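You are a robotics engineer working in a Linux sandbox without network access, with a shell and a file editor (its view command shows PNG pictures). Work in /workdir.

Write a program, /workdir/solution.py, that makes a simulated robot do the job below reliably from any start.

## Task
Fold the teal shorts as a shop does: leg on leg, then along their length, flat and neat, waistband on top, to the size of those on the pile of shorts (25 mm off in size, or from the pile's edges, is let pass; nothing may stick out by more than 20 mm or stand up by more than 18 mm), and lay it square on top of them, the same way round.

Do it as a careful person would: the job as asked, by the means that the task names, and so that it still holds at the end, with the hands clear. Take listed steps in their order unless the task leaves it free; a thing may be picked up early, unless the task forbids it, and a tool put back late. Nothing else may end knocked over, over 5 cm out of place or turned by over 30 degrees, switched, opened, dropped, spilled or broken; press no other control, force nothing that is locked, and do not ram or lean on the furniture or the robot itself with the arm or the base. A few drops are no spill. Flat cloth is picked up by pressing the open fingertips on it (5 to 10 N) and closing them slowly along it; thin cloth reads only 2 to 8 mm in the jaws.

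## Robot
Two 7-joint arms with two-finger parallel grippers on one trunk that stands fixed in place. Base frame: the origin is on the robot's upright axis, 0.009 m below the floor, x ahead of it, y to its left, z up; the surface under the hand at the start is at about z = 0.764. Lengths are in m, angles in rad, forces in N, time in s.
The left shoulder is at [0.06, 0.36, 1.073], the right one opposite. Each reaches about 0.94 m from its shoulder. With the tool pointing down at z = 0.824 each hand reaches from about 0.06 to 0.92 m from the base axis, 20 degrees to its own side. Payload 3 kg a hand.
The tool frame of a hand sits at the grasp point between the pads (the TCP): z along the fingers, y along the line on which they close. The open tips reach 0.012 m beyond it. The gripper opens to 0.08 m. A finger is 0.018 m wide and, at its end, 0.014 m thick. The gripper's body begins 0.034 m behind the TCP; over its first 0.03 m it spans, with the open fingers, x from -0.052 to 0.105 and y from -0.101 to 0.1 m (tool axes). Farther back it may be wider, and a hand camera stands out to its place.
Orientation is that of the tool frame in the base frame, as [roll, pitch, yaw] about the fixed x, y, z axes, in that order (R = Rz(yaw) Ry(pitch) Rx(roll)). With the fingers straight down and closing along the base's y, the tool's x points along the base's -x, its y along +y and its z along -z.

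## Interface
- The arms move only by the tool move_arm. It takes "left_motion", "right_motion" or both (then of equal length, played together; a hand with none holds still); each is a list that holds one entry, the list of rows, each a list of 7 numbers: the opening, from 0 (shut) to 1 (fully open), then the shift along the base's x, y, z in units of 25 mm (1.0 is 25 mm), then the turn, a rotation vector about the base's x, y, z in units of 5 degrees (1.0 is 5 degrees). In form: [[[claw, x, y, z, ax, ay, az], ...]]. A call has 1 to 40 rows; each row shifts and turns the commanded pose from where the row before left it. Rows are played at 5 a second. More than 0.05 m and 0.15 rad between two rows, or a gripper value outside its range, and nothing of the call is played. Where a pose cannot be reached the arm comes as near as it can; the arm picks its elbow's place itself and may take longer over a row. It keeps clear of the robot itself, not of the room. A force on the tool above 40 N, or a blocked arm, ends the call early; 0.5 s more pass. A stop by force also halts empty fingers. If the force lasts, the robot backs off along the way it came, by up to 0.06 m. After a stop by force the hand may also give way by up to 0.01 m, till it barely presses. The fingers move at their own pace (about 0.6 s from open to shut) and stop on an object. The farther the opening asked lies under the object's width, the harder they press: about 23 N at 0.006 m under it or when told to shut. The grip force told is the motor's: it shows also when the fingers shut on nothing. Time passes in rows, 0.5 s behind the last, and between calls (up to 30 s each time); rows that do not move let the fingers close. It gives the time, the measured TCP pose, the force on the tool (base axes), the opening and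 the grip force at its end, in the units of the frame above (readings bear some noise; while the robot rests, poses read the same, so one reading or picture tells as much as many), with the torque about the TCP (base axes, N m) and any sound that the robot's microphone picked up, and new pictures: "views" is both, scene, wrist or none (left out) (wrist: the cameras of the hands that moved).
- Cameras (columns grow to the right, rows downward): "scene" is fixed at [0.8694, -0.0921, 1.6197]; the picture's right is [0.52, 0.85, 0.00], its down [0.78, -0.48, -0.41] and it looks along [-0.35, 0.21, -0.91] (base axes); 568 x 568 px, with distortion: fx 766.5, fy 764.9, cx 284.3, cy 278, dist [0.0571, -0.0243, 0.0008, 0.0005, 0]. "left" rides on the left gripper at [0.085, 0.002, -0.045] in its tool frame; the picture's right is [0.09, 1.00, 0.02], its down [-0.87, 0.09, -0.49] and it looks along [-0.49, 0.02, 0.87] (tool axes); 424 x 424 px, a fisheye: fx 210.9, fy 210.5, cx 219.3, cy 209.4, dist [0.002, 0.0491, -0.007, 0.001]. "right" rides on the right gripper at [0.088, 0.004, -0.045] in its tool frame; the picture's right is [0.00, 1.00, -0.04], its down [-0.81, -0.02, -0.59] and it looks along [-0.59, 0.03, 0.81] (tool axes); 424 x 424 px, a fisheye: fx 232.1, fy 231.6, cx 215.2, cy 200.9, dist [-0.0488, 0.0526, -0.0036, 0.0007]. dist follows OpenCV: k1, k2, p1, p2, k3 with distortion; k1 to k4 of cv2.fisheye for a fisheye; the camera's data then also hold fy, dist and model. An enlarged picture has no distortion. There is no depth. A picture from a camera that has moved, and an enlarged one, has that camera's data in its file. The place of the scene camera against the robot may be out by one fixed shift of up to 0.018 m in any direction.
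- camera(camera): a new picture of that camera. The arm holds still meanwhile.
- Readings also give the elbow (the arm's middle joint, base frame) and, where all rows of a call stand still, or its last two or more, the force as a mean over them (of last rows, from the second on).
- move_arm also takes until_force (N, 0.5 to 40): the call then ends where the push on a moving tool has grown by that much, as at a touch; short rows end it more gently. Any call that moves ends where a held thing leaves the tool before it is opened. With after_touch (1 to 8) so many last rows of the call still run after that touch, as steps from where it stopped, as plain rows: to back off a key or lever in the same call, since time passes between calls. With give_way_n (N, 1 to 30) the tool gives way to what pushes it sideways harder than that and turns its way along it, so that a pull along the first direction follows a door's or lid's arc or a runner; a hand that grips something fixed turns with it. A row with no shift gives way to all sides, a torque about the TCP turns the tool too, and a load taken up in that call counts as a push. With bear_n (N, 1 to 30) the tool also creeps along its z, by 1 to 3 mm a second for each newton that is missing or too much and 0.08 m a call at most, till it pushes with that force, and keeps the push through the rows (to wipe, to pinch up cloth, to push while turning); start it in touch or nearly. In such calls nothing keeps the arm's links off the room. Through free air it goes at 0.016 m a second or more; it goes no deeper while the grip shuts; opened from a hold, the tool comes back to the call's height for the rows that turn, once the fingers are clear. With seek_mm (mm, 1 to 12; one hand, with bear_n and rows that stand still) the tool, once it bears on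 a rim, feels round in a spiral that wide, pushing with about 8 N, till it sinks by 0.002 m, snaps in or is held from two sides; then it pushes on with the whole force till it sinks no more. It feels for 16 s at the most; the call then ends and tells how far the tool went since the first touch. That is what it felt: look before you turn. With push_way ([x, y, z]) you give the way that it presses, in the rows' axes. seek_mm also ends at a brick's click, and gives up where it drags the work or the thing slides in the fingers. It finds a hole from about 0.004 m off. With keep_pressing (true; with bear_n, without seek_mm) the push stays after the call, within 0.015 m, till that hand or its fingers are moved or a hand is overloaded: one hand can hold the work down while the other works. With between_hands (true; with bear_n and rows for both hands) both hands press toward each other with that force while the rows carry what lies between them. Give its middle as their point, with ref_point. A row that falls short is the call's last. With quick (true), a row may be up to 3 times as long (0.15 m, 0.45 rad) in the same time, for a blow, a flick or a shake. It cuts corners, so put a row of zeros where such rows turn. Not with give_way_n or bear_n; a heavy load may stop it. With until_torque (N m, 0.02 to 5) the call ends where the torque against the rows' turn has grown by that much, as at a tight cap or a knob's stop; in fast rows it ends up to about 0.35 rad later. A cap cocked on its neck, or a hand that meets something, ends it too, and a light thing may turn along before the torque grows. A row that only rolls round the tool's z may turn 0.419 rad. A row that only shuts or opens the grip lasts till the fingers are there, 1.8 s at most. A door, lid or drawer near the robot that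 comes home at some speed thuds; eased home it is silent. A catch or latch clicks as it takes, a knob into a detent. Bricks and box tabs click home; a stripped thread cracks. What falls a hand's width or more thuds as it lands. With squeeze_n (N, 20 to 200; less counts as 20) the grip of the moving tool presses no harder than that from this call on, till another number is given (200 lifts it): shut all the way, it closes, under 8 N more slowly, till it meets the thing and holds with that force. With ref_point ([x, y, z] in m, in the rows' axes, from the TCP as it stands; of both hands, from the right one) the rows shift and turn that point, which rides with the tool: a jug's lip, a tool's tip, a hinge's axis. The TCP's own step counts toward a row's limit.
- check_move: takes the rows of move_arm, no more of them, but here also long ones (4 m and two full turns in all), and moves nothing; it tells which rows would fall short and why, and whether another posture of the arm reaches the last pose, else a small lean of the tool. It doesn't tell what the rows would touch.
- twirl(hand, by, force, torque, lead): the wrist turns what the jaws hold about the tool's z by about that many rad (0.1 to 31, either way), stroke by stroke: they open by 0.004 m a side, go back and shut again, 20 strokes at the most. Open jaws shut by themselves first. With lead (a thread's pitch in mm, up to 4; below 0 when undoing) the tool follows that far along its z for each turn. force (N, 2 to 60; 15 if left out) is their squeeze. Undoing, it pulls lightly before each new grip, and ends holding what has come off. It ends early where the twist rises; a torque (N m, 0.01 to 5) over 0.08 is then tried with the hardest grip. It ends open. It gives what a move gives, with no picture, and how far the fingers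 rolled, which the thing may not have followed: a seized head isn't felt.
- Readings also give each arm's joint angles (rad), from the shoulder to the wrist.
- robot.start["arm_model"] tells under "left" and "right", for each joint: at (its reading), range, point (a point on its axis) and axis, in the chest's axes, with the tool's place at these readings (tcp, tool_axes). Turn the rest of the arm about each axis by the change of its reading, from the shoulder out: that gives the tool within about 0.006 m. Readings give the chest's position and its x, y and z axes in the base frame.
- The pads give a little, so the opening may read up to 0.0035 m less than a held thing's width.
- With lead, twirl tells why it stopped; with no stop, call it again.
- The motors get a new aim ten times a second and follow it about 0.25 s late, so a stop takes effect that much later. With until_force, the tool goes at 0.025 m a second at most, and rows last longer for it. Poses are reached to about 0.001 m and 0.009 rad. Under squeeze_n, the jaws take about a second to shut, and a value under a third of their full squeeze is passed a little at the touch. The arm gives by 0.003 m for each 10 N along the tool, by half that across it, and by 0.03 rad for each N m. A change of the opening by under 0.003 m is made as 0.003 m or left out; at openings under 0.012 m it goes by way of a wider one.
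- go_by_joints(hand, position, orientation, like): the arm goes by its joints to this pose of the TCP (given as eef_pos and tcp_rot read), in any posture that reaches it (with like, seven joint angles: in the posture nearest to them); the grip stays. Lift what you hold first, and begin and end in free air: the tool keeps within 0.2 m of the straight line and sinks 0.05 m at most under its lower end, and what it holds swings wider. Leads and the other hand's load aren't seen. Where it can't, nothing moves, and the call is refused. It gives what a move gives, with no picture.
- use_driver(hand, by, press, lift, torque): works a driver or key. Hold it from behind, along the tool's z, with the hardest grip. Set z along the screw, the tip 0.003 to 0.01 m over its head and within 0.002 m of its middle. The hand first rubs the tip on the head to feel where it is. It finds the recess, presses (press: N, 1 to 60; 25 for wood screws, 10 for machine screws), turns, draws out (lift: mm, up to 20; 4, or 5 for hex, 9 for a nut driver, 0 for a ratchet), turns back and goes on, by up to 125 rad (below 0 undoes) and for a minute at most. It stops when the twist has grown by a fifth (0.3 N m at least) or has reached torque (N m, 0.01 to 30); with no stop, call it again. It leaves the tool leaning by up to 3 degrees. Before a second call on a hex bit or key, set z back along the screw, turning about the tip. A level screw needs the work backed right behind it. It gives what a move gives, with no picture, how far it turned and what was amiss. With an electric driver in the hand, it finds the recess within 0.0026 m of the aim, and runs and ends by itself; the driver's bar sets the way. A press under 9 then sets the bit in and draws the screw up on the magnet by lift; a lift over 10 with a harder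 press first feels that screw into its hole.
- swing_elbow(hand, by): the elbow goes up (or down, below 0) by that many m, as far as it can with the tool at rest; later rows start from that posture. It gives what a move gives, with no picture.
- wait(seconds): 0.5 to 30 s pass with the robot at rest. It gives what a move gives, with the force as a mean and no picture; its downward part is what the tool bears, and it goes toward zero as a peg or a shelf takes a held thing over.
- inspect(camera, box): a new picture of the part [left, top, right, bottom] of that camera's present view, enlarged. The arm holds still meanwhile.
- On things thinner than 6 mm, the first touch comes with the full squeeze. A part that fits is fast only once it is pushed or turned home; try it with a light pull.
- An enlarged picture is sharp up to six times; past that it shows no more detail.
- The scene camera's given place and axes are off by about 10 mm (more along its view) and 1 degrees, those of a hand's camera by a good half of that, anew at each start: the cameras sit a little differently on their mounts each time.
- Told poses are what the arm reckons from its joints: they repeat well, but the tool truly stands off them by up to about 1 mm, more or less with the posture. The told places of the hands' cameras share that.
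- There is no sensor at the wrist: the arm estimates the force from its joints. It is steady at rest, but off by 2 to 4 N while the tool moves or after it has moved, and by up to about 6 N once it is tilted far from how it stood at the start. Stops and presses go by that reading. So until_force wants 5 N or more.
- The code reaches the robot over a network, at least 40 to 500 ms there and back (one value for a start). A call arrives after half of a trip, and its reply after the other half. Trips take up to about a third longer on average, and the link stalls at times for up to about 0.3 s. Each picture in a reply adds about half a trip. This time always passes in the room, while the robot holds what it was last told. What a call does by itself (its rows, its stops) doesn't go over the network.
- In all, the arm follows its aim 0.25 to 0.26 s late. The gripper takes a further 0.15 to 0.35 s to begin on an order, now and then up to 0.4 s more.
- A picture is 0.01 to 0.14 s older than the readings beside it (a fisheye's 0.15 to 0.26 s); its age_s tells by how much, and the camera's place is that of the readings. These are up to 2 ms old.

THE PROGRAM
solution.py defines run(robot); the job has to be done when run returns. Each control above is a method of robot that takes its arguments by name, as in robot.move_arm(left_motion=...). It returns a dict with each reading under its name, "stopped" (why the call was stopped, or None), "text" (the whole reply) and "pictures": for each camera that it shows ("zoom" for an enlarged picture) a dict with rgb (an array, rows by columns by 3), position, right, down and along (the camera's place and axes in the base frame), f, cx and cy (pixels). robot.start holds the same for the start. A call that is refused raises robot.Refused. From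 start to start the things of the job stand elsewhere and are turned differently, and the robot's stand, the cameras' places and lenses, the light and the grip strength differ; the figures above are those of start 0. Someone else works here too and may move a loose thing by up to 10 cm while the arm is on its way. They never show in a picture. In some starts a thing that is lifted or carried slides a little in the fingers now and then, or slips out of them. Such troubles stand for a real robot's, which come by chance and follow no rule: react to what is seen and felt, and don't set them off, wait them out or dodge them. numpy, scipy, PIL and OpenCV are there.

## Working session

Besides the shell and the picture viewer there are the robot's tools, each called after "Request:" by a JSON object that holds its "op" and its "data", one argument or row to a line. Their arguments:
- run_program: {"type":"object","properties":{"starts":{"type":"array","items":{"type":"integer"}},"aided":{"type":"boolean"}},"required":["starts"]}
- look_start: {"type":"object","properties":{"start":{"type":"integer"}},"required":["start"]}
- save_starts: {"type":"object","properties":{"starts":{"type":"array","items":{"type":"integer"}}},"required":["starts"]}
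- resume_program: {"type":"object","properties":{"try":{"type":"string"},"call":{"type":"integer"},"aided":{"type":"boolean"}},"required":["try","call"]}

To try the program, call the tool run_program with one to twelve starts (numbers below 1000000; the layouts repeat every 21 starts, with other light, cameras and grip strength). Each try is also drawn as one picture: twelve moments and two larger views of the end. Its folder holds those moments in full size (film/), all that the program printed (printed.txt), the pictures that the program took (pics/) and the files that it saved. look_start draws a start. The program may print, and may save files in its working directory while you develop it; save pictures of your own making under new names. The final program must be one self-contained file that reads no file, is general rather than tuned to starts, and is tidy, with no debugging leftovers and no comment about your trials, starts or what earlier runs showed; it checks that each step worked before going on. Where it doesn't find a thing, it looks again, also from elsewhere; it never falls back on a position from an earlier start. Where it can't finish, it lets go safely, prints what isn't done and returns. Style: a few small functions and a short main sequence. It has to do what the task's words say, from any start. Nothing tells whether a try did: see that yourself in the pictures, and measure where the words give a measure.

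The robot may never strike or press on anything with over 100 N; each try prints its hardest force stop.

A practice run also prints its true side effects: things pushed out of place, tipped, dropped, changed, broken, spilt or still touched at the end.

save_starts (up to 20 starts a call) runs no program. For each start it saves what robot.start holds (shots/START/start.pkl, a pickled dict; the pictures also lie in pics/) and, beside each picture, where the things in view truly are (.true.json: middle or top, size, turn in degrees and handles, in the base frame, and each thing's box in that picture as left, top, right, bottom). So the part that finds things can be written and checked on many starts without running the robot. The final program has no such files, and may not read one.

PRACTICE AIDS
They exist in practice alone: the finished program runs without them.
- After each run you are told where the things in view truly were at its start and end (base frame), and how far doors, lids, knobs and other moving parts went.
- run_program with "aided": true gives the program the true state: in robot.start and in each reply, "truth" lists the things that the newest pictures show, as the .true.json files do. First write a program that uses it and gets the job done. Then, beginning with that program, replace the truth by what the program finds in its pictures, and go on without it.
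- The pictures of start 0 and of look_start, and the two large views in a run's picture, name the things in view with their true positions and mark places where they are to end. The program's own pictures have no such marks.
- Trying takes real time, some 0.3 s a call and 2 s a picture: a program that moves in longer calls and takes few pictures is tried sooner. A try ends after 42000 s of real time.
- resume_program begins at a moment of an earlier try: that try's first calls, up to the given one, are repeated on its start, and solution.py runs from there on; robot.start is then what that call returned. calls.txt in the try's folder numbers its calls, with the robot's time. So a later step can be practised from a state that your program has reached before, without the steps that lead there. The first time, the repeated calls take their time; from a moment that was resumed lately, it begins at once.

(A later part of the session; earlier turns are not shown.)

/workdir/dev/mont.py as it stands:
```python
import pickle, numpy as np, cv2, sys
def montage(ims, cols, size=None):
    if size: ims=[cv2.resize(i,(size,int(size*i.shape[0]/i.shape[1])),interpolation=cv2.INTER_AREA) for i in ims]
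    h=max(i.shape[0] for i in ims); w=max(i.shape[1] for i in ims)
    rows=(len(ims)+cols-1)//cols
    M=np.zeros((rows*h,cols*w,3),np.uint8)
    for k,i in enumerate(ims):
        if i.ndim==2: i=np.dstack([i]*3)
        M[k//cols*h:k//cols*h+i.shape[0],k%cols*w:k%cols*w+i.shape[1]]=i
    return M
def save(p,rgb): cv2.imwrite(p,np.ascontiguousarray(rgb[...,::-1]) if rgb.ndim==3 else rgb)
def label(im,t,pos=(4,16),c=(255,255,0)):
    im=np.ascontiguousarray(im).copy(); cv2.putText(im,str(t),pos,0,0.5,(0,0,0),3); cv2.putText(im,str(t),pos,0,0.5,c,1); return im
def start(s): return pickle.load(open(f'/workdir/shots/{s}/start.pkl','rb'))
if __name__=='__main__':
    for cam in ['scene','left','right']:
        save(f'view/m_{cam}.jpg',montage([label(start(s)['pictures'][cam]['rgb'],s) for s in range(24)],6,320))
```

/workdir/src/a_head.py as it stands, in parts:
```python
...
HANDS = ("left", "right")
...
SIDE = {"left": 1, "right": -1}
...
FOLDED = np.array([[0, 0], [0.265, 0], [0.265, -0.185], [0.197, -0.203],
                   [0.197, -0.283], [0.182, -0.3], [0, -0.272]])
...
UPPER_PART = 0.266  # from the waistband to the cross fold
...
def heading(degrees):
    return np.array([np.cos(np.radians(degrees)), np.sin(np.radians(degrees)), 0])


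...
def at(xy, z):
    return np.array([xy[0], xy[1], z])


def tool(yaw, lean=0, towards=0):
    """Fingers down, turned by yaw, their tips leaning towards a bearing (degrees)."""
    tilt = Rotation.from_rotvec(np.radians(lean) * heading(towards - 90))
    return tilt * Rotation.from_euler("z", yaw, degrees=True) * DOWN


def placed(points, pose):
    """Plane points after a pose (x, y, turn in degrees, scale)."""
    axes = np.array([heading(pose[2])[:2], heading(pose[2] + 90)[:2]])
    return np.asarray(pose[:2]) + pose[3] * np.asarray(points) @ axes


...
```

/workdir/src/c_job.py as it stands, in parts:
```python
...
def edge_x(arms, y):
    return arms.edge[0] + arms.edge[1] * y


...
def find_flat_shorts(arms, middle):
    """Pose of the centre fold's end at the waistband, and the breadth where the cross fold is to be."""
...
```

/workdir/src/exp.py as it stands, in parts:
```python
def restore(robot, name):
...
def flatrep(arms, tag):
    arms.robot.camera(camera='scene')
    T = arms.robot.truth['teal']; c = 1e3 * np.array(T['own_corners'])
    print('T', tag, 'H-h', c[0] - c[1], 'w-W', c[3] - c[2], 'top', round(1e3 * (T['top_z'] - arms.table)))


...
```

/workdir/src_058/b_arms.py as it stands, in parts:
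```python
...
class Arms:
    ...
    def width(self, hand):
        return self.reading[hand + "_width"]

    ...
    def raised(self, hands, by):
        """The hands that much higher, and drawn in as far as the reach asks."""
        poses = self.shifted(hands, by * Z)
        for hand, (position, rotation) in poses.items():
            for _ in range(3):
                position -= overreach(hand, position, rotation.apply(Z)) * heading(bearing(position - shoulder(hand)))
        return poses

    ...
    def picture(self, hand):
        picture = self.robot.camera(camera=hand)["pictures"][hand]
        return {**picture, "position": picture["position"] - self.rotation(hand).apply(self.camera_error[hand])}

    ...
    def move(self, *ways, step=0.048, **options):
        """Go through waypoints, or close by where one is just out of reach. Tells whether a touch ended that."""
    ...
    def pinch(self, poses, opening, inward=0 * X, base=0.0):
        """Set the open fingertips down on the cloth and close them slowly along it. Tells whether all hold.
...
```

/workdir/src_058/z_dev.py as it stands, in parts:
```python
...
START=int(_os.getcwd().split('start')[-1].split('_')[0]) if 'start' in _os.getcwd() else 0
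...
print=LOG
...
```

```bash
cd /workdir && cat src/c_job.py
```

```text
# ---------------------------------------------------------------- the table and the pile

def edge_x(arms, y):
    return arms.edge[0] + arms.edge[1] * y


def lane(arms):
    """The y about which the shorts are spread out, clear of the pile."""
    return max(0.19, placed(FOLDED, arms.pile)[:, 1].max() + 0.28)


def on_pile(arms, along, across):
    """The place of a point that is given as those of FOLDED are."""
    return placed([along, across] - PILE_MIDDLE, (*placed(PILE_MIDDLE, arms.pile), arms.pile[2], 1))


def near_pile(arms, points):
    """Which points lie on the pile or within a finger's reach of it."""
    return (abs(unplaced(points, arms.pile) - PILE_MIDDLE) < 0.17).all(axis=-1)


def look_down(arms, hand, xy, height, yaw):
    """Set a hand's camera right above a point."""
    arms.move(arms.over(hand, at(xy, 0) + 0.085 * heading(yaw), height, yaw))


def true_up_camera(arms, hand, point):
    """Correct the told place of a hand's camera by looking at one point with the hand turned both ways."""
    for _ in range(2):
        pictures = []
        for yaw in (-180 * SIDE[hand], 0):
            look_down(arms, hand, point, 0.28, -90 * SIDE[hand])
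            look_down(arms, hand, point, 0.28, yaw)
            pictures.append(arms.picture(hand))
        slip, likeness = slip_between(pictures, point)
        print("camera", hand, slip / 2, likeness)  # DEV
        if likeness > 0.6:
            arms.camera_error[hand] = arms.camera_error[hand] + arms.rotation(hand).inv().apply(slip / 2)
            return


def feel_table(arms, spot):
    """Touch the bare table till two touches agree. Gives its height."""
    arms.move(arms.over("left", spot, 0.2), arms.over("left", spot, 0.04))
    heights = [np.inf]
    while len(heights) < 7 and arms.move(arms.over("left", spot, -0.03), step=0.002, until_force=6, may_touch=True):
        heights.append(arms.position("left")[2] - 0.012)
        if abs(heights[-1] - heights[-2]) < 0.002:
            arms.move(arms.shifted(["left"], 0.2 * Z))
            return min(heights)
        arms.move(arms.shifted(["left"], 0.008 * Z))
    raise Trouble("the table was not felt")


def locate_pile(arms):
    """Find the pile from right above it, searching the table if it is not where it was."""
    spots = [(0.7, -0.25), (0.6, -0.4), (0.8, -0.3), (0.65, -0.05)]
    for spot in spots if arms.pile is None else [placed(PILE_MIDDLE, arms.pile), *spots]:
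        for _ in range(3):
            look_down(arms, "right", np.subtract(spot, [0, 0.05]), 0.3, 90)
            pose, quality = find_pile(arms.picture("right"), arms.table + PILE_HEIGHT)
            print("pile", pose, quality)  # DEV
            if quality < 0.3:
                break
            if np.linalg.norm(placed(PILE_MIDDLE, pose) - spot) < 0.02:
                arms.pile = pose
                return
            spot = placed(PILE_MIDDLE, pose)
    if arms.pile is None:
        raise Trouble("the pile was not found")


def find_shorts(arms, y):
    """Map of the shorts from above the free part of the table, or else from elsewhere."""
    for spot in ((0.65, y), (0.6, 0.55), (0.55, 0.1), (0.8, y)):
        arms.move(arms.over("left", spot, 0.36))
        with suppress(Trouble):
            return arms.shorts("left")
    return arms.shorts("right")


def survey(arms):
    """Find the table's height by touch, and its near edge and the pile by sight."""
    arms.table = NOMINAL_TABLE
    cloth = points_of(find_shorts(arms, 0.25))
    arms.table = feel_table(arms, (0.62, cloth[:, 1].max() + 0.15))
    true_up_camera(arms, "left", at(corner(cloth, 150, 0.03), arms.table + 0.02))
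    edges = []
    for spot in ((0.52, 0.28), (0.46, 0.2), (0.56, 0.36)):
        arms.move(arms.over("left", spot, 0.38))
        edges.append(find_table_edge(arms.picture("left"), arms.table)[0])
    arms.edge = np.median(edges, axis=0)
    locate_pile(arms)
    true_up_camera(arms, "right", at(on_pile(arms, 0.015, -0.255), arms.table + PILE_HEIGHT))


# ---------------------------------------------------------------- spreading the shorts out

# Ways to take the cloth. For each hand: the bearing of its corner, and its yaw.
HEAP = {"left": (100, -30), "right": (-145, 30)}
ENDS = {"left": (120, -30), "right": (-118, 30)}
NEAR_CORNERS = {"left": (140, -90), "right": (-140, 90)}
DIAGONAL = {"left": (55, -20), "right": (-140, 30)}


def within_reach(arms, hand, mask):
    """The points of the cloth that a hand can pinch."""
    cloth = points_of(mask)
    cloth = cloth[(cloth[:, 0] > edge_x(arms, cloth[:, 1]) + 0.025)
                  & (np.linalg.norm(cloth - shoulder(hand)[:2], axis=1) < 0.83)]
    if len(cloth) < 30:
        raise Trouble("the shorts lie out of reach")
    return cloth


def two_corners(arms, mask, hold):
    """Bearings and places of the corners of a hold, chosen more to the sides if the hands need the room."""
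    for share in np.linspace(0, 1, 5):
        towards = {hand: (1 - share) * hold[hand][0] + share * 90 * SIDE[hand] for hand in HANDS}
        spots = {hand: corner(within_reach(arms, hand, mask), towards[hand], 0.018) for hand in HANDS}
        if spots["left"][1] - spots["right"][1] > 0.19:
            return towards, spots
    raise Trouble("the shorts lie too bunched for two hands")


def take_corners(arms, mask, hold):
    """Pinch two outer corners of the cloth, each after a close look."""
    towards, spots = two_corners(arms, mask, hold)
    turn = np.clip(bearing(spots["left"] - spots["right"]) - 90, -20, 20) if hold is NEAR_CORNERS else 0
    inward = heading(turn) * (hold is NEAR_CORNERS)

    def poses(hands, height):
        return {hand: reaching(hand, at(spots[hand], arms.table + height), hold[hand][1] + turn) for hand in hands}
    for depth, opening in ((0.018, 0.55), (0.02, 0.75), (0.028, 0.9)):
        hands = [hand for hand in HANDS if hand not in arms.holding]
        arms.move(poses(hands, 0.2))
        for hand in hands:
            cloth = within_reach(arms, hand, arms.shorts(hand))
            spots[hand] = corner(cloth, towards[hand], depth) - [0, 0.004 * SIDE[hand]]
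        if spots["left"][1] - spots["right"][1] < 0.175 or near_pile(arms, spots["right"] + [0, 0.015]):
            raise Trouble("there is no room to pinch the corners")
        if arms.pinch(poses(hands, 0.01), opening, inward):
            return
        arms.let_go(set(hands) - arms.holding)
        inward = 0 * X
    raise Trouble("a corner could not be pinched")


def abreast(arms, x, height, span):
    """Both hands side by side over the lane, their pads facing the robot."""
    spots = {hand: at((x, lane(arms) + SIDE[hand] * span / 2), arms.table + height) for hand in HANDS}
    return {hand: reaching(hand, spots[hand] + max(0, span / 2 - 0.22) * Y, -80 * SIDE[hand]) for hand in HANDS}


def stretch(arms):
    """Lift the cloth by both hands and part them till it is taut. Gives their distance."""
    arms.move(arms.raised(HANDS, 0.14), abreast(arms, 0.58, 0.52, max(0.2, arms.span() - 0.04)))
    arms.move(abreast(arms, 0.58, 0.52, 0.66), step=0.008, until_force=5, may_touch=True)
    print("span", arms.span())  # DEV
    return arms.span()


def check_lie(arms):
    """Make sure that the cloth will not slide off the table and does not lie twisted or out of reach."""
    arms.move(arms.over("right", (0.62, lane(arms) - 0.2), 0.34, 45))
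    cloth = points_of(arms.shorts("right"))
    depth = cloth[:, 0] - edge_x(arms, cloth[:, 1])
    area, breadth = (depth > 0).sum() * MAP_CELL ** 2, (abs(depth - 0.02) < MAP_CELL / 2).sum() * MAP_CELL
    print("on top", area, breadth)  # DEV
    if breadth > 0.15 and area < 0.11:
        raise Trouble("too much of the shorts hangs over the edge")
    if cloth[:, 0].min() > 0.66:
        raise Trouble("the shorts have not unfurled")


def draw_over_edge(arms, span, whole):
    """Draw the hanging cloth over the table's edge, which smooths it: all of it, or its upper part."""
    edge = edge_x(arms, lane(arms))
    path = [(edge - 0.07, 0.54), (edge - 0.07, 0.09), (edge + 0.16, 0.07)]
    path += [(0.8, 0.09), (0.85, 0.18), (0.85, 0.1)] if whole else [(edge + 0.315, 0.05)]
    arms.move(*[abreast(arms, x, height, span) for x, height in path], step=0.04)
    arms.let_go(["right"])
    check_lie(arms)
    arms.let_go(["left"])
    arms.move(arms.over("right", (0.58, -0.15), 0.25, 60))


def spread(arms, first_holds):
    """Regrasp and lay out the shorts till they lie open, waistband away. Gives their pose."""
    mask, spans = find_shorts(arms, lane(arms)), [0]
    for hold in [*first_holds, *[NEAR_CORNERS] * 7]:
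        if all(0.4 < span < 0.49 for span in spans[-2:]):  # twice by a side seam
            hold = DIAGONAL
        take_corners(arms, mask, hold)
        spans.append(stretch(arms))
        if hold is HEAP or (hold is NEAR_CORNERS and 0.29 < spans[-1] < 0.39):
            draw_over_edge(arms, 0.97 * spans[-1], whole=False)
        else:
            draw_over_edge(arms, max(0.2, 0.85 * spans[-1]), whole=True)
        mask = find_shorts(arms, lane(arms))
        pose = find_open_shorts(mask, edge_x(arms, lane(arms)))
        if pose is not None:
            return pose
    raise Trouble("the shorts could not be spread out")


def step_aside(arms, hands):
    """Let go, and take the hands up and out to their own sides."""
    arms.let_go(hands, 0.7)
    arms.move({hand: reaching(hand, at((0.5, 0.55 * SIDE[hand]), arms.table + 0.35), -60 * SIDE[hand])
               for hand in hands})


def trail_out(arms):
    """Hang what is held from one hand and trail it down across the lane, well on the table."""
    y = lane(arms)
    x = edge_x(arms, y) + 0.21
    hand = min(arms.holding)
    arms.move(arms.raised(HANDS, max(0, arms.table + 0.4 - max(arms.position(each)[2] for each in HANDS))))
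    step_aside(arms, [OTHER[hand]])
    yaw = -60 * SIDE[hand]
    arms.move(arms.over(hand, arms.position(hand), 0.55, yaw), arms.over(hand, (x, y - 0.15 * SIDE[hand]), 0.6, yaw),
              arms.over(hand, (x, y + 0.06 + 0.22 * SIDE[hand]), 0.13, yaw))
    step_aside(arms, [hand])


def start_afresh(arms):
    """Bring the shorts, from wherever they are, to lie drawn out across the lane."""
    for depth in (0.02, 0.03, 0.04):
        if arms.holding:
            break
        step_aside(arms, HANDS)
        spot = corner(within_reach(arms, "left", find_shorts(arms, lane(arms) - 0.15)), 120, depth)
        look_down(arms, "left", spot, 0.25, -30)
        spot = corner(within_reach(arms, "left", arms.shorts("left")), 120, depth)
        base = (PILE_HEIGHT + 0.003) * near_pile(arms, spot + [0, 0.02])
        arms.pinch(arms.over("left", spot, 0.01, bearing(spot - shoulder("left")[:2])), 0.7, base=base)
    if not arms.holding:
        raise Trouble("the shorts could not be picked up")
    trail_out(arms)
    locate_pile(arms)


# ---------------------------------------------------------------- folding

def side_seam(arms, pose, hand):
    """The point of the side seam just below the waistband's left or right corner."""
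    side, turn = SIDE[hand], pose[2]
    look_down(arms, "left", placed([-0.08, 0.18 * side], pose), 0.2, turn)
    cloth = points_of(arms.shorts("left", 0.015))
    ring = cloth[abs(np.linalg.norm(cloth - corner(cloth, turn + 35 * side, 0), axis=1) - 0.07) < 0.002]
    if len(ring) < 5:
        raise Trouble("the side seam was not found")
    return at(corner(ring, turn + 110 * side, 0), 0)


def fold_leg_on_leg(arms, pose):
    """Carry the left end of the waist onto the right one, within the right hand's reach. Gives where both lie."""
    turn = pose[2]
    end = side_seam(arms, pose, "right") + 0.027 * heading(turn + 90) - 0.008 * heading(turn)
    for depth in (0.008, 0.012, 0.016):
        start = side_seam(arms, pose, "left") - depth * heading(turn + 90)
        if arms.pinch(arms.over("left", start, 0.01, turn), 0.5):
            break
        arms.let_go(["left"])
    else:
        raise Trouble("the side seam could not be pinched")
    arms.move(*[arms.over("left", start + (end - start) * (1 - np.cos(angle)) / 2, 0.022 + 0.14 * np.sin(angle), turn)
                for angle in np.radians(range(30, 181, 30))], step=0.03)
    too_far = end[0] - np.sqrt(max(0.81 ** 2 - (end[1] + 0.37) ** 2, 0.3))
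    print("too far", too_far)  # DEV
    if too_far > 0.004:
        arms.move(arms.over("left", end, 0.0145, turn), step=0.004, until_force=12, may_touch=True)
        arms.move(arms.shifted(["left"], -too_far * X), step=0.01)
    end = arms.position("left")
    arms.let_go(["left"], 0.35)
    return end


def take_folded_waist(arms, end):
    """Pinch the folded waistband: its fold with the left hand, both corners with the right. Gives its taut span."""
    middle = end + [-0.01, 0.07, 0]
    for depth in (0.007, 0.01, 0.014):
        look_down(arms, "left", middle, 0.28, 0)
        cloth = points_of(arms.shorts("left", 0.015))
        cloth = cloth[np.linalg.norm(cloth - middle[:2] - [0.09, 0], axis=1) < 0.16]
        if len(cloth) < 300:
            raise Trouble("the folded waist is not in sight")
        fold, corners = at(corner(cloth, 30, 0), 0), at(corner(cloth, -45, 0), 0)
        breadth, turn = np.linalg.norm(fold - corners), bearing(fold - corners) - 90
        print("waist", breadth, turn)  # DEV
        if not 0.15 < breadth < 0.215:
            raise Trouble("the waist does not lie corner on corner")
        insets = {"left": 0.013, "right": np.clip(breadth - 0.022, 0.142, 0.165)}
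        poses = {hand: (at(fold - insets[hand] * heading(turn + 90) - depth * heading(turn), arms.table + 0.15),
                        tool(turn - 90 * SIDE[hand], 17, turn - 102 * SIDE[hand])) for hand in HANDS}
        arms.move({"left": poses["left"]})
        if arms.pinch(poses, 0.75, -heading(turn)) and arms.width("right") > BOTH_CORNERS:
            return arms.span() + 0.005 + max(0, 0.18 - breadth) / 2
        arms.let_go(HANDS)
        arms.move(arms.over("right", (0.58, -0.15), 0.25, 90))
    raise Trouble("the folded waist could not be pinched")


def waist_hold(arms, fold, span, height, tilt):
    """Both hands on the folded waist. They lean towards each other, and ahead as far as the reach asks."""
    across = span * (np.cos(np.radians(tilt)) * Y + np.sin(np.radians(tilt)) * Z)
    for effort in np.arange(0, 3, 0.05):
        share, back = min(effort, 1), 0.05 * max(effort - 1, 0)
        left = at(fold, arms.table + max(height, 0.03 + 0.045 * share)) - back * X
        leans = {"left": 25 * share * X - 22 * Y, "right": 42 * share * X + 22 * Y}
        poses = {hand: (position, tool(-90 * SIDE[hand], np.linalg.norm(leans[hand]), bearing(leans[hand])))
                 for hand, position in zip(HANDS, (left, left - across))}
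        if all(overreach(hand, position, rotation.apply(Z)) < 0.007 for hand, (position, rotation) in poses.items()):
            break
    return poses


def smooth_legs(arms, span):
    """Draw the legs over the table's edge so that they lie flat on each other. Gives the middle of that place."""
    y = max(0.16, *placed(FOLDED[:2], arms.pile)[:, 1] + [0.3, 0.23])
    edge = edge_x(arms, y - 0.12)
    path = [(0.1, 0.5, 6), (-0.07, 0.52, 6), (-0.07, 0.09, 0), (0.16, 0.07, 0), (0.27, 0.07, 0), (0.35, 0.04, 0)]
    arms.move(arms.raised(HANDS, 0.14), *[waist_hold(arms, (edge + x, y), span, *rest) for x, *rest in path],
              step=0.04)
    if arms.width("right") < BOTH_CORNERS:
        raise Trouble("a waist corner slipped out of the fingers")
    arms.let_go(HANDS)
    arms.move(arms.over("right", (0.58, -0.25), 0.25, 90))
    return edge + 0.17, y - 0.12


def find_flat_shorts(arms, middle):
    """Pose of the centre fold's end at the waistband, and the breadth where the cross fold is to be."""
    look_down(arms, "left", middle, 0.3, 0)
    cloth = points_of(arms.shorts("left"))
    end = corner(cloth, 35, 0)
    xs = end[0] - np.arange(0.04, 0.265, 0.01)
    strips = [cloth[abs(cloth[:, 0] - x) < 0.005, 1] for x in xs]
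    if not all(map(len, strips)):
        raise Trouble("the shorts do not lie at full length")
    slope, offset = np.polyfit(xs, [strip.max() for strip in strips], 1)
    pose = (end[0], offset + slope * end[0], bearing([1, slope]), 1)
    along, across = unplaced(cloth, pose).T
    top = np.percentile(along[abs(across + 0.09) < 0.05], 96) + 0.012
    waist, breadth = (-np.percentile(across[abs(along - top + down) < 0.015], 1) for down in (0.03, UPPER_PART))
    print("flat", np.array(pose), top, waist, breadth, end[0] - edge_x(arms, end[1] - 0.2))  # DEV
    if not (0.15 < waist < 0.215 and 0.2 < breadth < 0.297 and across.max() < 0.03):
        raise Trouble("the legs do not lie on each other")
    return (*placed([top, 0], pose), *pose[2:]), breadth


def pat(arms, hand, spots, height):
    """Press the cloth down to a height above the table at each of some spots."""
    arms.opening[hand] = 0.15

    def tips(spot, lift):
        position, rotation = arms.over(hand, spot, height + 0.025, -185 * SIDE[hand])[hand]
        return {hand: (at(position, arms.table + height + lift + tip_drop(rotation, 0.15)), rotation)}
    arms.move(arms.over(hand, spots[0], 0.18, -100 * SIDE[hand]), tips(spots[0], 0.1))
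    arms.move(*[tips(spot, lift) for spot in spots for lift in (0.045, 0, 0, 0.045)], step=0.03)
    arms.move(arms.raised([hand], 0.06), arms.over(hand, spots[-1], 0.22, -100 * SIDE[hand]))


def wipe_flat(arms, pose):
    """Hold the centre fold down and brush out towards the side seam, which turns a curled edge back."""
    arms.opening.update(left=0.6, right=0.6)

    def tips(hand, along, across, height):
        rotation = tool(pose[2] - 90 * SIDE[hand], 18, pose[2] - 90 * SIDE[hand])
        return {hand: (at(placed([along, across], pose), arms.table + height + tip_drop(rotation, 0.6)), rotation)}
    arms.move(tips("left", -0.16, -0.012, 0.1))
    arms.move(tips("right", -0.16, -0.25, 0.1))
    for along in (-0.16, -0.275):
        arms.move(tips("left", along, -0.012, 0.04) | tips("right", along, -0.15, 0.04))
        arms.move(tips("left", along, -0.012, 0.002) | tips("right", along, -0.15, 0.008),
                  tips("right", along, -0.205 + 0.25 * along, 0.008), step=0.015)
        arms.move(arms.raised(HANDS, 0.04))
    arms.move(arms.raised(HANDS, 0.08), arms.over("right", (0.58, -0.25), 0.25, 90))


def crease_centre_fold(arms, pose):
    """Pat the waistband and the centre fold down."""
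    spots = [*[(-0.02, across) for across in np.arange(-0.16, -0.03, 0.035)],
             *[(along, -0.014) for along in np.arange(-0.02, -0.28, -0.032)]]
    pat(arms, "left", placed(spots, pose), 0.003)


def take_cross_fold(arms, middle):
    """Pinch up both legs at both ends of the cross fold. Gives how far across the pile each hand belongs."""
    for depths in ((-0.018, -0.215), (-0.02, -0.2), (-0.015, -0.19)):
        pose, breadth = find_flat_shorts(arms, middle)
        across = dict(zip(HANDS, depths))
        spots = {hand: placed([-UPPER_PART, across[hand]], pose) for hand in HANDS}
        short = max(0, *[edge_x(arms, y) + 0.046 - x for x, y in spots.values()])
        print("short", short)  # DEV
        if short > 0.015:
            raise Trouble("the shorts do not lie far enough on the table")
        poses = {hand: (at(spots[hand], arms.table + 0.15) + short * X,
                        tool(pose[2] - 90 * SIDE[hand], 5, pose[2] - 90 * SIDE[hand])) for hand in HANDS}
        arms.move({"left": poses["left"]})
        if arms.pinch(poses, 0.95, base=0.001) and min(map(arms.width, HANDS)) > BOTH_LEGS:
            return {hand: across[hand] + (breadth + FOLDED[-1, 1]) / 2 + 0.002 * SIDE[hand] for hand in HANDS}
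        print("one leg", arms.width("left"), arms.width("right"))  # DEV
        arms.move(arms.shifted(HANDS, -0.013 * Z), step=0.005, may_touch=True)
        arms.let_go(HANDS, 0.95)
        arms.move(arms.over("right", (0.58, -0.25), 0.25, 90))
    raise Trouble("both legs could not be pinched up together")


# ---------------------------------------------------------------- laying them on the pile

# Ways of the cross fold over the pile: along it, height above it, and the leans of the left and the right hand.
HANG = [(0.02, 0.28, 40, 30)]
SWING_OUT = [(0.205, 0.28, 58, 40), (0.22, 0.24, 58, 40), (0.2, 0.15, 58, 35), (0.12, 0.13, 45, 30)]
SET_DOWN = [(0.06, 0.08, 32, 30), (0.022, 0.03, 30, 30)]
WITHDRAW = [(-0.015, 0.06, 30, 30), (-0.015, 0.15, 30, 30)]


def carry_fold(arms, across, path, **options):
    turn = arms.pile[2]
    arms.move(*[{hand: (at(on_pile(arms, along, across[hand]), arms.table + PILE_HEIGHT + height),
                        tool(turn - 90 * SIDE[hand], lean, towards))
                 for hand, lean, towards in zip(HANDS, leans, (-33, turn))} for along, height, *leans in path],
              **options)


def lay_on_pile(arms, across):
    """Lift the cross fold so that both parts hang from it, and trail them onto the pile from its far side."""
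    arms.move(arms.raised(HANDS, 0.29), step=0.04)
    carry_fold(arms, across, HANG, step=0.035)
    if min(map(arms.width, HANDS)) < BOTH_LEGS:
        raise Trouble("a leg slipped out of the fingers")
    arms.robot.wait(seconds=1)
    arms.picture("right")  # DEV
    carry_fold(arms, across, SWING_OUT, step=0.1, quick=True)
    arms.picture("right")  # DEV
    carry_fold(arms, across, SET_DOWN, step=0.02)
    arms.grip(HANDS, 0.4)
    carry_fold(arms, across, WITHDRAW, step=0.035)
    arms.move(arms.over("left", (0.6, 0.35), 0.3, -80))
    arms.unwind("right")


def folded_bounds(arms):
    """The near right and the far left corner of the box round the folded shorts, given as FOLDED is."""
    look_down(arms, "right", placed(PILE_MIDDLE, arms.pile) - [0, 0.09], 0.31, 90)
    return np.percentile(unplaced(points_of(arms.shorts("right", PILE_HEIGHT + 0.008)), arms.pile), [0.2, 99.8], axis=0)


def pat_flat(arms):
    """Pat the folded shorts down along their edges and over their middle."""
    low, high = bounds = folded_bounds(arms)
    print("before pat", bounds - BOUNDS)  # DEV
    if abs(bounds - BOUNDS).max() > 0.04:
        raise Trouble("the shorts do not lie square on the pile")
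    points, normals = along_edges(FOLDED, 0.035)
    points = low + (points - BOUNDS[0]) / np.ptp(FOLDED, axis=0) * (high - low) + 0.018 * normals
    spots = [*PILE_MIDDLE + [[0.05, -0.02], [-0.04, -0.06], [-0.04, 0.05], [0.05, 0.06]], *points]
    pat(arms, "right", [on_pile(arms, *spot) for spot in spots], PILE_HEIGHT + 0.005)


def check_result(arms):
    """Compare the edges and the size of the folded shorts with those of the pile under them."""
    off = folded_bounds(arms) - BOUNDS
    print("RESULT near/right, far/left", off)  # DEV
    if abs(off).max() > 0.021 or abs(off[1] - off[0]).max() > 0.025:
        raise Trouble("the shorts do not lie square on the pile")


# ---------------------------------------------------------------- the job

def fold_onto_pile(arms, untouched):
    """One go at the whole job."""
    if not untouched:
        start_afresh(arms)
    end = fold_leg_on_leg(arms, spread(arms, [HEAP, ENDS] if untouched else [ENDS]))
    middle = smooth_legs(arms, take_folded_waist(arms, end))
    pose = find_flat_shorts(arms, middle)[0]
    wipe_flat(arms, pose)
    crease_centre_fold(arms, pose)
    locate_pile(arms)
    arms.move(arms.over("right", (0.58, -0.25), 0.25, 90))
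    lay_on_pile(arms, take_cross_fold(arms, middle))
    pat_flat(arms)
    check_result(arms)


def run(robot):
    arms = Arms(robot)
    for _ in range(ATTEMPTS):
        try:
            untouched = arms.pile is None
            if untouched:
                survey(arms)
            fold_onto_pile(arms, untouched)
            print("The teal shorts lie folded on the pile.")
            return
        except (Trouble, robot.Refused) as trouble:
            print("A step has not worked:", trouble)
    with suppress(Trouble, robot.Refused):
        if arms.holding:
            trail_out(arms)
    with suppress(Trouble, robot.Refused):
        step_aside(arms, HANDS)
    print("Not done: the teal shorts do not lie neatly folded on the pile.")
```

```bash
cd /workdir && cat src/z_dev.py src/restore.py mk.sh dev/sum.sh; ls; ls dev
```

```text
# ================= development wrapper
import os as _os, time as _time, pickle as _pickle, traceback as _tb, sys as _sys
START=int(_os.getcwd().split('start')[-1].split('_')[0]) if 'start' in _os.getcwd() else 0
_EV=[]; LIMIT=2700
def LOG(*a):
    with open('log.txt','a') as f: f.write(' '.join(str(np.round(x,3).tolist()) if isinstance(x,(np.ndarray,float)) else str(x) for x in a)+'\n')
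print=LOG
class _Proxy:
    def __init__(s,r):
        s.r=r; s.start=r.start; s.Refused=r.Refused; s.t0=_time.time(); s.n=0; s.truth={}
        if 'left_eef_pos' not in s.start: s.start=r.wait(seconds=0.5)
    def __getattr__(s,name):
        def call(**kw):
            who='/'.join([f.name for f in _tb.extract_stack()[:-1] if f.filename==_tb.extract_stack()[-1].filename and f.name not in('run','move','play','picture','_p','shorts','look_down','go','<dictcomp>')][-3:])
            if _time.time()-s.t0>LIMIT and ('spread' in who or 'afresh' in who): raise TimeoutError()
            try: r=getattr(s.r,name)(**kw)
            except s.r.Refused as e: LOG('REFUSED',name,who,str(e)[:200]); raise
            s.n+=1
            if r.get('pictures'): s.truth={t['name'].split()[-2]:t for t in r.get('truth',[]) if len(t['name'].split())>1}
            if 'left_eef_pos' in r:
                extra=[l for l in r['text'].split('\n') if not l.startswith(('left_','right_','t:','chest','stop','left joints','right joints'))]
                LOG(f"#{s.n} {_time.time()-s.t0:.0f}|{r['t']:.0f} {who}",*[f"{h[0]}({' '.join('%.3f'%v for v in r[h+'_eef_pos'])}) F{np.linalg.norm(r[h+'_contact_force']):.0f} w{r[h+'_width']*1e3:.1f}" for h in HANDS],(r['stopped'] or '')[:160],str(extra)[:260] if extra else '')
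                _EV.append(('read',s.n,who,{k:v for k,v in r.items() if k.startswith(('left_','right_'))}))
            for c,p in (r.get('pictures') or {}).items():
                _EV.append(('pic',s.n,who,c,dict(p,position=p['position']-_A.rotation(c).apply(_A.camera_error[c])) if c in HANDS else dict(p),s.truth))
            return r
        return call
_pinch=Arms.pinch
def _p(self,poses,*a,**k):
    _EV.append(('pinch',{h:(p,R.as_matrix()) for h,(p,R) in poses.items()})); return _pinch(self,poses,*a,**k)
Arms.pinch=_p
_init=Arms.__init__
def _i(self,*a):
    global _A; _A=self; _init(self,*a)
Arms.__init__=_i
_run=run
def run(robot):
    try: _run(_Proxy(robot))
    except Exception as e: LOG('EXC',[(f.name,f.lineno) for f in _tb.extract_tb(e.__traceback__)][1:],repr(e))
    _pickle.dump(dict(ev=_EV,table=_A.table,edge=_A.edge,pile=_A.pile,cam=_A.camera_error),open('ev.pkl','wb'))


def restore(robot, name):
    import pickle
    D = pickle.load(open(f'/workdir/runs/{name}/ev.pkl', 'rb'))
    arms = Arms(robot); arms.table, arms.edge, arms.pile = D['table'], D['edge'], D['pile']
    arms.camera_error = D.get('cam', arms.camera_error)
    for h in HANDS:
        if arms.width(h) < 0.013: arms.holding.add(h); arms.opening[h] = 0.0
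        else: arms.opening[h] = min(1, arms.width(h) / 0.08)
    return arms, D


def report(arms, tag):
    arms.robot.camera(camera='right')
    P = arms.pile; A = np.array([heading(0), heading(90), Z]); O = arms.position('right')
    print('T', tag, *[t + '(%4.0f %4.0f %3.0f)' % tuple(1e3 * A @ (np.array(c) - O)) for t, c in zip('HhWw', arms.robot.truth.get('teal', {}).get('own_corners', []))][:2], round(arms.width('right'), 4))


def flatrep(arms, tag):
    arms.robot.camera(camera='scene')
    T = arms.robot.truth['teal']; c = 1e3 * np.array(T['own_corners'])
    print('T', tag, 'H-h', c[0] - c[1], 'w-W', c[3] - c[2], 'top', round(1e3 * (T['top_z'] - arms.table)))


def sides(arms):
    "side views of the pile with height marks"
    t = arms.pile[2]; n = 0
    for hand, cam, yaw, target in (("right", (-0.17, -0.14), t, (0, -0.14)), ("left", (0.12, 0.17), t - 90, (0.12, 0)), ("right", (0.12, -0.45), t + 90, (0.12, -0.28))):
        R = tool(yaw, 22, yaw); c = at(on_pile(arms, *cam), arms.table + 0.085); p = c - R.apply([0.087, 0, -0.045])
        arms.move({hand: (p + 0.15 * Z, R)}, {hand: (p + 0.012 * Z, R)})
        pic = arms.picture(hand); o = at(on_pile(arms, *target), arms.table + 0.031)
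        v, u = np.indices((280, 800)); grid = o + (u - 400)[..., None] * 0.0005 * heading(yaw - 90) + (180 - v)[..., None] * 0.0005 * Z
        im = cv2.remap(np.asarray(pic['rgb']), project(pic, grid), None, cv2.INTER_CUBIC)
        for h in (0, 16, 34): im[180 - 2 * h, ::6] = (255, 0, 0)
        cv2.imwrite(f's{len(_EV):04d}.png', im[..., ::-1])
        arms.move(arms.raised([hand], 0.15)); step_aside(arms, [hand])
cd /workdir; cat src/a_head.py src/b_arms.py src/c_job.py $1 src/z_dev.py > solution.py; python -c "import solution"; date
for r in $(ls -d /workdir/runs/$(printf %03d $1)_* | sort -t t -k3 -n); do echo ${r##*start}: $(grep -v -E "^(#|pile|open|${2:-zzz})" $r/log.txt | sed 's/A step has not worked:/!!/; s/0\./\./g; s/EXC.*Timeout/Timeout/' | cut -c1-200) $(grep -o '[a-z_/]* l(.*hand out of reach,.*' $r/log.txt | sed 's/ l(.*\[.//; s/hand out of reach, approached as far as the arm can: row [0-9]*//' | cut -c1-130); done
dev
mk.sh
pics
runs
shots
solution.py
src
src_038
src_049
src_056
src_058
start0
view
__pycache__
chain.py
ev.py
fin.py
hang.py
ik.py
lib.py
mont.py
pc.py
pics.py
piles.pkl
scan.py
show.py
sides.py
sub.py
sum.sh
t1.py
top.py
ts.sh
wp.py
```

```bash
cd /workdir && for s in 1 4 5 12 20; do echo == $s; grep -E "take_cross_fold/pinch|take_cross_fold/pinch/grip|pinch/grip|one leg|^flat" runs/066_start$s/log.txt | grep -E "cross|one leg|flat" | cut -c1-150 | head -24; done; cat dev/fin.py; cat dev/ev.py
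```

```text
== 1
flat [0.828, 0.175, 3.224, 1.0] -0.004 0.186 0.266 0.37
flat [0.822, 0.176, 3.714, 1.0] 0.001 0.189 0.27 0.364
#139 2706|318 fold_onto_pile/take_cross_fold/pinch l(0.559 0.141 0.785) F1 w75.6 r(0.571 -0.056 0.785) F2 w76.3  
#140 2722|320 fold_onto_pile/take_cross_fold/pinch l(0.559 0.142 0.763) F5 w75.6 r(0.573 -0.056 0.763) F6 w76.3  
#141 2907|330 fold_onto_pile/take_cross_fold/pinch l(0.559 0.140 0.763) F6 w8.2 r(0.572 -0.055 0.763) F8 w8.6  
#142 2922|331 take_cross_fold/pinch/grip l(0.559 0.140 0.763) F6 w8.2 r(0.572 -0.055 0.763) F8 w8.6  
#143 2947|333 fold_onto_pile/take_cross_fold/pinch l(0.559 0.140 0.776) F3 w7.7 r(0.572 -0.056 0.776) F3 w8.6  
== 4
flat [0.867, 0.291, -1.732, 1.0] -0.003 0.187 0.258 0.4
flat [0.861, 0.297, -0.696, 1.0] -0.005 0.193 0.264 0.394
#141 2434|299 fold_onto_pile/take_cross_fold/pinch l(0.590 0.282 0.784) F3 w75.8 r(0.588 0.086 0.785) F1 w76.2  
#142 2447|301 fold_onto_pile/take_cross_fold/pinch l(0.591 0.282 0.762) F4 w75.6 r(0.588 0.085 0.763) F7 w76.2  
#143 2642|315 fold_onto_pile/take_cross_fold/pinch l(0.591 0.282 0.763) F5 w6.8 r(0.588 0.086 0.763) F4 w3.8  
#144 2654|316 take_cross_fold/pinch/grip l(0.591 0.282 0.763) F5 w6.8 r(0.588 0.086 0.763) F4 w3.8  
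#145 2681|318 fold_onto_pile/take_cross_fold/pinch l(0.590 0.282 0.776) F1 w4.8 r(0.588 0.085 0.775) F2 w3.6  
one leg 0.005 0.004
flat [0.84, 0.311, 2.427, 1.0] -0.01 0.197 0.264 0.374
#153 2764|334 fold_onto_pile/take_cross_fold/pinch l(0.565 0.280 0.785) F1 w75.8 r(0.573 0.099 0.785) F1 w75.6  
#154 2778|336 fold_onto_pile/take_cross_fold/pinch l(0.566 0.279 0.763) F4 w75.6 r(0.572 0.099 0.763) F7 w75.6  
#155 2912|345 fold_onto_pile/take_cross_fold/pinch l(0.567 0.279 0.763) F4 w8.4 r(0.572 0.100 0.763) F5 w6.2  
#156 2924|346 take_cross_fold/pinch/grip l(0.567 0.279 0.763) F4 w8.4 r(0.572 0.100 0.763) F5 w6.2  
#157 2945|347 fold_onto_pile/take_cross_fold/pinch l(0.566 0.279 0.776) F2 w7.6 r(0.572 0.099 0.776) F1 w3.6  
one leg 0.008 0.004
flat [0.822, 0.321, 5.133, 1.0] -0.008 0.197 0.26 0.357
#165 3020|362 fold_onto_pile/take_cross_fold/pinch l(0.550 0.282 0.784) F1 w76.0 r(0.566 0.108 0.785) F1 w75.6  
#166 3030|364 fold_onto_pile/take_cross_fold/pinch l(0.551 0.282 0.763) F3 w76.0 r(0.566 0.107 0.763) F5 w75.6  
#167 3095|368 fold_onto_pile/take_cross_fold/pinch l(0.551 0.281 0.763) F2 w12.6 r(0.567 0.107 0.764) F2 w12.4 stopped in row 6 (left hand): the held 
#168 3175|373 take_cross_fold/pinch/grip l(0.551 0.281 0.764) F2 w8.0 r(0.566 0.107 0.764) F2 w6.2  
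#169 3202|375 fold_onto_pile/take_cross_fold/pinch l(0.550 0.282 0.778) F3 w8.0 r(0.566 0.107 0.778) F1 w3.6  
one leg 0.008 0.004
== 5
flat [0.813, 0.223, -1.07, 1.0] 0.008 0.182 0.252 0.377
flat [0.819, 0.222, -2.088, 1.0] 0.004 0.182 0.256 0.383
#139 2650|331 fold_onto_pile/take_cross_fold/pinch l(0.556 0.214 0.785) F2 w75.9 r(0.549 0.017 0.785) F2 w76.5  
#140 2662|333 fold_onto_pile/take_cross_fold/pinch l(0.556 0.214 0.763) F5 w75.9 r(0.549 0.017 0.762) F8 w76.5  
#141 2876|347 fold_onto_pile/take_cross_fold/pinch l(0.557 0.213 0.763) F7 w7.8 r(0.549 0.017 0.762) F6 w4.8  
#142 2893|348 take_cross_fold/pinch/grip l(0.557 0.213 0.763) F7 w7.8 r(0.549 0.017 0.762) F5 w4.8  
#143 2919|350 fold_onto_pile/take_cross_fold/pinch l(0.556 0.213 0.776) F0 w6.9 r(0.549 0.017 0.775) F1 w4.5  
one leg 0.007 0.004
flat [0.801, 0.233, -0.374, 1.0] -0.003 0.19 0.26 0.365
#151 3008|368 fold_onto_pile/take_cross_fold/pinch l(0.532 0.215 0.784) F2 w76.2 r(0.530 0.034 0.784) F2 w75.9  
#152 3019|369 fold_onto_pile/take_cross_fold/pinch l(0.533 0.215 0.763) F6 w75.9 r(0.532 0.035 0.763) F6 w75.9  
#153 3186|380 fold_onto_pile/take_cross_fold/pinch l(0.533 0.215 0.763) F5 w6.3 r(0.532 0.035 0.763) F4 w6.6  
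#154 3201|381 take_cross_fold/pinch/grip l(0.533 0.215 0.763) F5 w6.3 r(0.532 0.035 0.763) F4 w6.6  
#155 3232|383 fold_onto_pile/take_cross_fold/pinch l(0.533 0.215 0.775) F1 w5.1 r(0.532 0.035 0.776) F2 w6.6  
one leg 0.005 0.007
flat [0.792, 0.236, -0.764, 1.0] -0.002 0.191 0.266 0.356
#163 3363|404 fold_onto_pile/take_cross_fold/pinch l(0.524 0.225 0.783) F2 w76.5 r(0.522 0.049 0.785) F1 w75.6  
#164 3376|406 fold_onto_pile/take_cross_fold/pinch l(0.524 0.224 0.762) F7 w76.2 r(0.522 0.049 0.763) F7 w75.9  
#165 3585|420 fold_onto_pile/take_cross_fold/pinch l(0.524 0.223 0.762) F7 w6.3 r(0.522 0.050 0.763) F6 w5.7  
#166 3602|421 take_cross_fold/pinch/grip l(0.524 0.223 0.762) F7 w6.3 r(0.522 0.050 0.763) F5 w5.7  
#167 3631|423 fold_onto_pile/take_cross_fold/pinch l(0.524 0.223 0.776) F1 w4.8 r(0.521 0.049 0.775) F0 w3.6  
one leg 0.005 0.004
== 12
flat [0.795, 0.301, 2.037, 1.0] 0.003 0.186 0.258 0.372
flat [0.801, 0.302, 2.054, 1.0] -0.003 0.19 0.263 0.378
#143 2584|324 fold_onto_pile/take_cross_fold/pinch l(0.533 0.275 0.792) F1 w76.2 r(0.540 0.077 0.792) F2 w76.2  
#144 2599|326 fold_onto_pile/take_cross_fold/pinch l(0.534 0.274 0.769) F4 w76.2 r(0.540 0.078 0.770) F6 w76.2  
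#145 2748|335 fold_onto_pile/take_cross_fold/pinch l(0.533 0.274 0.769) F5 w8.6 r(0.540 0.078 0.771) F2 w7.3  
#146 2762|336 take_cross_fold/pinch/grip l(0.533 0.274 0.769) F5 w8.6 r(0.540 0.078 0.771) F2 w7.3  
#147 2783|337 fold_onto_pile/take_cross_fold/pinch l(0.532 0.274 0.783) F3 w7.9 r(0.539 0.077 0.784) F1 w6.9  
== 20
flat [0.882, 0.235, 5.436, 1.0] -0.011 0.178 0.207 0.382
flat [0.876, 0.227, 4.07, 1.0] -0.004 0.181 0.262 0.376
#181 3221|366 fold_onto_pile/take_cross_fold/pinch l(0.608 0.190 0.795) F1 w76.0 r(0.622 -0.006 0.795) F2 w75.7  
#182 3233|368 fold_onto_pile/take_cross_fold/pinch l(0.609 0.190 0.773) F4 w76.0 r(0.622 -0.007 0.772) F4 w75.7  
#183 3376|377 fold_onto_pile/take_cross_fold/pinch l(0.608 0.189 0.773) F4 w8.4 r(0.622 -0.007 0.771) F5 w4.9  
#184 3392|378 take_cross_fold/pinch/grip l(0.608 0.189 0.773) F5 w8.4 r(0.622 -0.007 0.771) F5 w4.9  
#185 3416|379 fold_onto_pile/take_cross_fold/pinch l(0.608 0.189 0.786) F3 w7.5 r(0.622 -0.007 0.786) F1 w4.6  
one leg 0.008 0.005
flat [0.858, 0.23, 5.705, 1.0] -0.009 0.187 0.261 0.358
#193 3526|399 fold_onto_pile/take_cross_fold/pinch l(0.587 0.184 0.795) F3 w76.0 r(0.605 0.004 0.795) F2 w76.6  
#194 3539|400 fold_onto_pile/take_cross_fold/pinch l(0.588 0.183 0.773) F2 w76.0 r(0.605 0.004 0.772) F2 w76.6  
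#195 3658|410 fold_onto_pile/take_cross_fold/pinch l(0.587 0.183 0.774) F5 w7.5 r(0.605 0.004 0.772) F3 w4.6  
#196 3668|411 take_cross_fold/pinch/grip l(0.587 0.183 0.774) F5 w7.5 r(0.605 0.004 0.772) F3 w4.6  
#197 3684|412 fold_onto_pile/take_cross_fold/pinch l(0.586 0.182 0.786) F5 w7.0 r(0.604 0.003 0.787) F2 w4.3  
one leg 0.007 0.004
flat [0.834, 0.235, 6.963, 1.0] -0.004 0.186 0.259 0.335
#205 3761|432 fold_onto_pile/take_cross_fold/pinch l(0.568 0.187 0.795) F1 w76.3 r(0.588 0.013 0.797) F3 w76.3  
#206 3771|433 fold_onto_pile/take_cross_fold/pinch l(0.568 0.187 0.772) F4 w76.0 r(0.589 0.014 0.772) F4 w76.3  
#207 3921|443 fold_onto_pile/take_cross_fold/pinch l(0.568 0.188 0.774) F6 w8.4 r(0.589 0.014 0.772) F3 w4.6  
#208 3934|444 take_cross_fold/pinch/grip l(0.568 0.188 0.774) F6 w8.4 r(0.589 0.014 0.772) F3 w4.6  
#209 3956|445 fold_onto_pile/take_cross_fold/pinch l(0.567 0.187 0.787) F3 w7.5 r(0.589 0.014 0.786) F2 w4.6  
one leg 0.008 0.005
"truth of the lay: hang, landing, before and after the pat"
import sys; sys.path[:0]=['/workdir/dev','/workdir']
from ev import *
import solution as S
for s,D in load(sys.argv[1]):
    P=D['pile']; A=np.array([S.heading(P[2]),S.heading(P[2]+90),[0,0,1]]); O=np.array([P[0],P[1],D['table']+0.031]); out=[]
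    for k,e in enumerate(D['ev']):
        if e[0]=='read': rd=e[3]
        if e[0]!='pic' or 'teal' not in e[5]: continue
        T=e[5]['teal']; c=1e3*(np.array(T['own_corners'])-O)@A.T; R=1e3*A@(np.array(rd['right_eef_pos'])-O)
        if 'take_cross' in e[2]: out.append('flat H-h %.0f,%.0f w-W %.0f,%.0f top%.0f'%((c[0]-c[1])@[1,0,1],(c[0]-c[1])[1],*(c[3]-c[2])[:2],1e3*(T['top_z']-D['table'])))
        elif 'lay_on' in e[2] and R[2]<200: out.append('j%.1f,%.1f land %.0f %.0f %.0f %.0f'%(1e3*rd['left_width'],1e3*rd['right_width'],*c[:,0]))
        elif 'pat_flat' in e[2]: out.append('top%.0f'%(1e3*(T['top_z']-O[2])))
        elif 'check_result' in e[2]:
            b=lambda T:(lambda q:np.r_[q.min(0),q.max(0)])((1e3*(np.array(T['corners'])-O)@A.T)[:,:2])
            out.append('\n    END H%.0f,%.0f h%.0f,%.0f W%.0f,%.0f w%.0f,%.0f'%tuple(c[:,:2].ravel())+' top%.0f'%(1e3*(T['top_z']-O[2]))+(' off %s'%np.round(b(T)-b(e[5]['beige'])) if 'beige' in e[5] else ''))
    print(s,*out)
"usage: ev.py run [filter-substring] [cols] [res] [starts] : ortho views with truth and pinches"
import sys,glob,pickle,re; sys.path[:0]=['/workdir/dev','/workdir']
from mont import *; from lib import *
def load(run,starts=None):
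    out=[]
    for r in sorted(glob.glob(f'/workdir/runs/{int(run):03d}_*'),key=lambda r:int(r.split('start')[-1])):
        s=int(r.split('start')[-1])
        if starts is None or s in starts:
            try: out.append((s,pickle.load(open(r+'/ev.pkl','rb'))))
            except FileNotFoundError: pass
    return out
def draw(D,k,s,x=(0.3,1.0),y=(-0.45,0.65),res=0.003,dz=0.01):
    e=D['ev'][k]; pic=e[4]; z=D['table']+dz
    im=np.ascontiguousarray(ortho(pic,z,x,y,res)); px=lambda p:(int((y[1]-p[1])/res),int((x[1]-p[0])/res))
    if 'hanging' in e[2]:
        rd=[q for q in D['ev'][:k] if q[0]=='read'][-1][3]; top=np.array(rd[{'left':'right','right':'left'}[e[3]]+'_eef_pos']); tg=top-[0,0,0.38]
        n,w=im.shape[:2]; im=np.ascontiguousarray(upright(pic,tg,0.8,n,w))
        d=tg-pic['position']; a=unit(d); r=unit(np.cross(a,[0,0,1])); dn=np.cross(a,r)
        def pp(p):
            v=np.array(p)-pic['position']; v=v*np.linalg.norm(d)/(v@a); return int(w/2+v@r*n/0.8),int(n/2+v@dn*n/0.8)
    else:
        def pp(p):
            v=np.array(p)-pic['position']; return px(pic['position']+v*(z-pic['position'][2])/min(v[2],-0.01))
    for c,t in zip(e[5].get('teal',{}).get('own_corners',[]),'HhWw'):
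        cv2.circle(im,pp(c),2,(255,255,0) if t in 'Hh' else (255,0,255),-1); cv2.putText(im,t,pp(c),0,0.4,(255,255,255))
    if D.get('pile') is not None and dz>0.02:
        import solution as S_
        cv2.polylines(im,[np.array([px(p) for p in S_.placed(S_.FOLDED,D['pile'])])],True,(255,0,0),1)
    for q in D['ev'][k+1:]:
        if q[0]=='pic': break
        if q[0]=='pinch':
            for p,R in q[1].values(): cv2.line(im,px(p-0.03*R[:,1]),px(p+0.03*R[:,1]),(0,255,0),1); cv2.circle(im,px(p),2,(0,255,0),1)
    return label(im,f'{s} #{e[1]} {e[2].split("/")[0][:12]}')
if __name__=='__main__':
    a=dict(f='',cols=6,res=0.004,starts=None,x=(0.3,1.0),y=(-0.45,0.65),dz=0.01,sl=slice(None),out='a'); a.update({k:(v if k in('f','out') else eval(v)) for k,v in (t.split('=') for t in sys.argv[2:])})
    ims=[]
    for s,D in load(sys.argv[1],a['starts']):
        ks=[k for k,e in enumerate(D['ev']) if e[0]=='pic' and re.search(a['f'],e[2]+':'+e[3])]
        ks=ks[a['sl']] if isinstance(a['sl'],slice) else [ks[i] for i in a['sl'] if -len(ks)<=i<len(ks)]
        ims+=[draw(D,k,s,a['x'],a['y'],a['res'],a['dz']) for k in ks]
    save(f"/workdir/view/{a['out']}.jpg",montage(ims,a['cols']))
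```

```bash
cd /workdir && cp -r src src_066 && cat src/restore.py - > src/exp.py <<'E'


def run(robot):
    arms, D = restore(robot, f'066_start{START}')
    y = max(0.16, *placed(FOLDED[:2], arms.pile)[:, 1] + [0.3, 0.23])
    middle = edge_x(arms, y - 0.12) + 0.17, y - 0.12
    pose, breadth = find_flat_shorts(arms, middle)
    across = dict(zip(HANDS, (-0.018, -0.215)))
    spots = {hand: placed([-UPPER_PART, across[hand]], pose) for hand in HANDS}
    poses = {hand: (at(spots[hand], arms.table + 0.15), tool(pose[2] - 90 * SIDE[hand], 2, pose[2] - 90 * SIDE[hand])) for hand in HANDS}
    arms.move({"left": poses["left"]})
    arms.pinch(poses, 0.97, -heading(pose[2]), base=0.0)
    flatrep(arms, 'pinched')
    arms.picture('right')
    arms.move(arms.raised(HANDS, 0.29), step=0.04)
    flatrep(arms, 'lifted')
    print('W', arms.width('left') * 1e3, arms.width('right') * 1e3)
E
sh mk.sh src/exp.py; nproc; ls runs | tail -15; grep -n "take_cross" runs/066_start20/log.txt | head -3 | cut -c1-100;  grep -n "take_cross" runs/066_start4/log.txt | head -3 | cut -c1-100
```

```text
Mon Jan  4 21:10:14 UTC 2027
2
063_start9
064_start9
065_start9
066_start0
066_start1
066_start12
066_start13
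066_start15
066_start17
066_start18
066_start20
066_start4
066_start5
066_start6
066_start7
165:#178 3216|360 fold_onto_pile/take_cross_fold/find_flat_shorts l(0.749 0.104 1.057) F3 w11.9 r(0.
168:#180 3219|363 fold_onto_pile/take_cross_fold l(0.608 0.189 0.905) F2 w11.9 r(0.581 -0.250 1.006)
169:#181 3221|366 fold_onto_pile/take_cross_fold/pinch l(0.608 0.190 0.795) F1 w76.0 r(0.622 -0.006 
127:#138 2429|293 fold_onto_pile/take_cross_fold/find_flat_shorts l(0.715 0.172 1.047) F3 w11.6 r(0.
130:#140 2432|296 fold_onto_pile/take_cross_fold l(0.591 0.283 0.896) F2 w11.6 r(0.580 -0.250 0.995)
131:#141 2434|299 fold_onto_pile/take_cross_fold/pinch l(0.590 0.282 0.784) F3 w75.8 r(0.588 0.086 0
```

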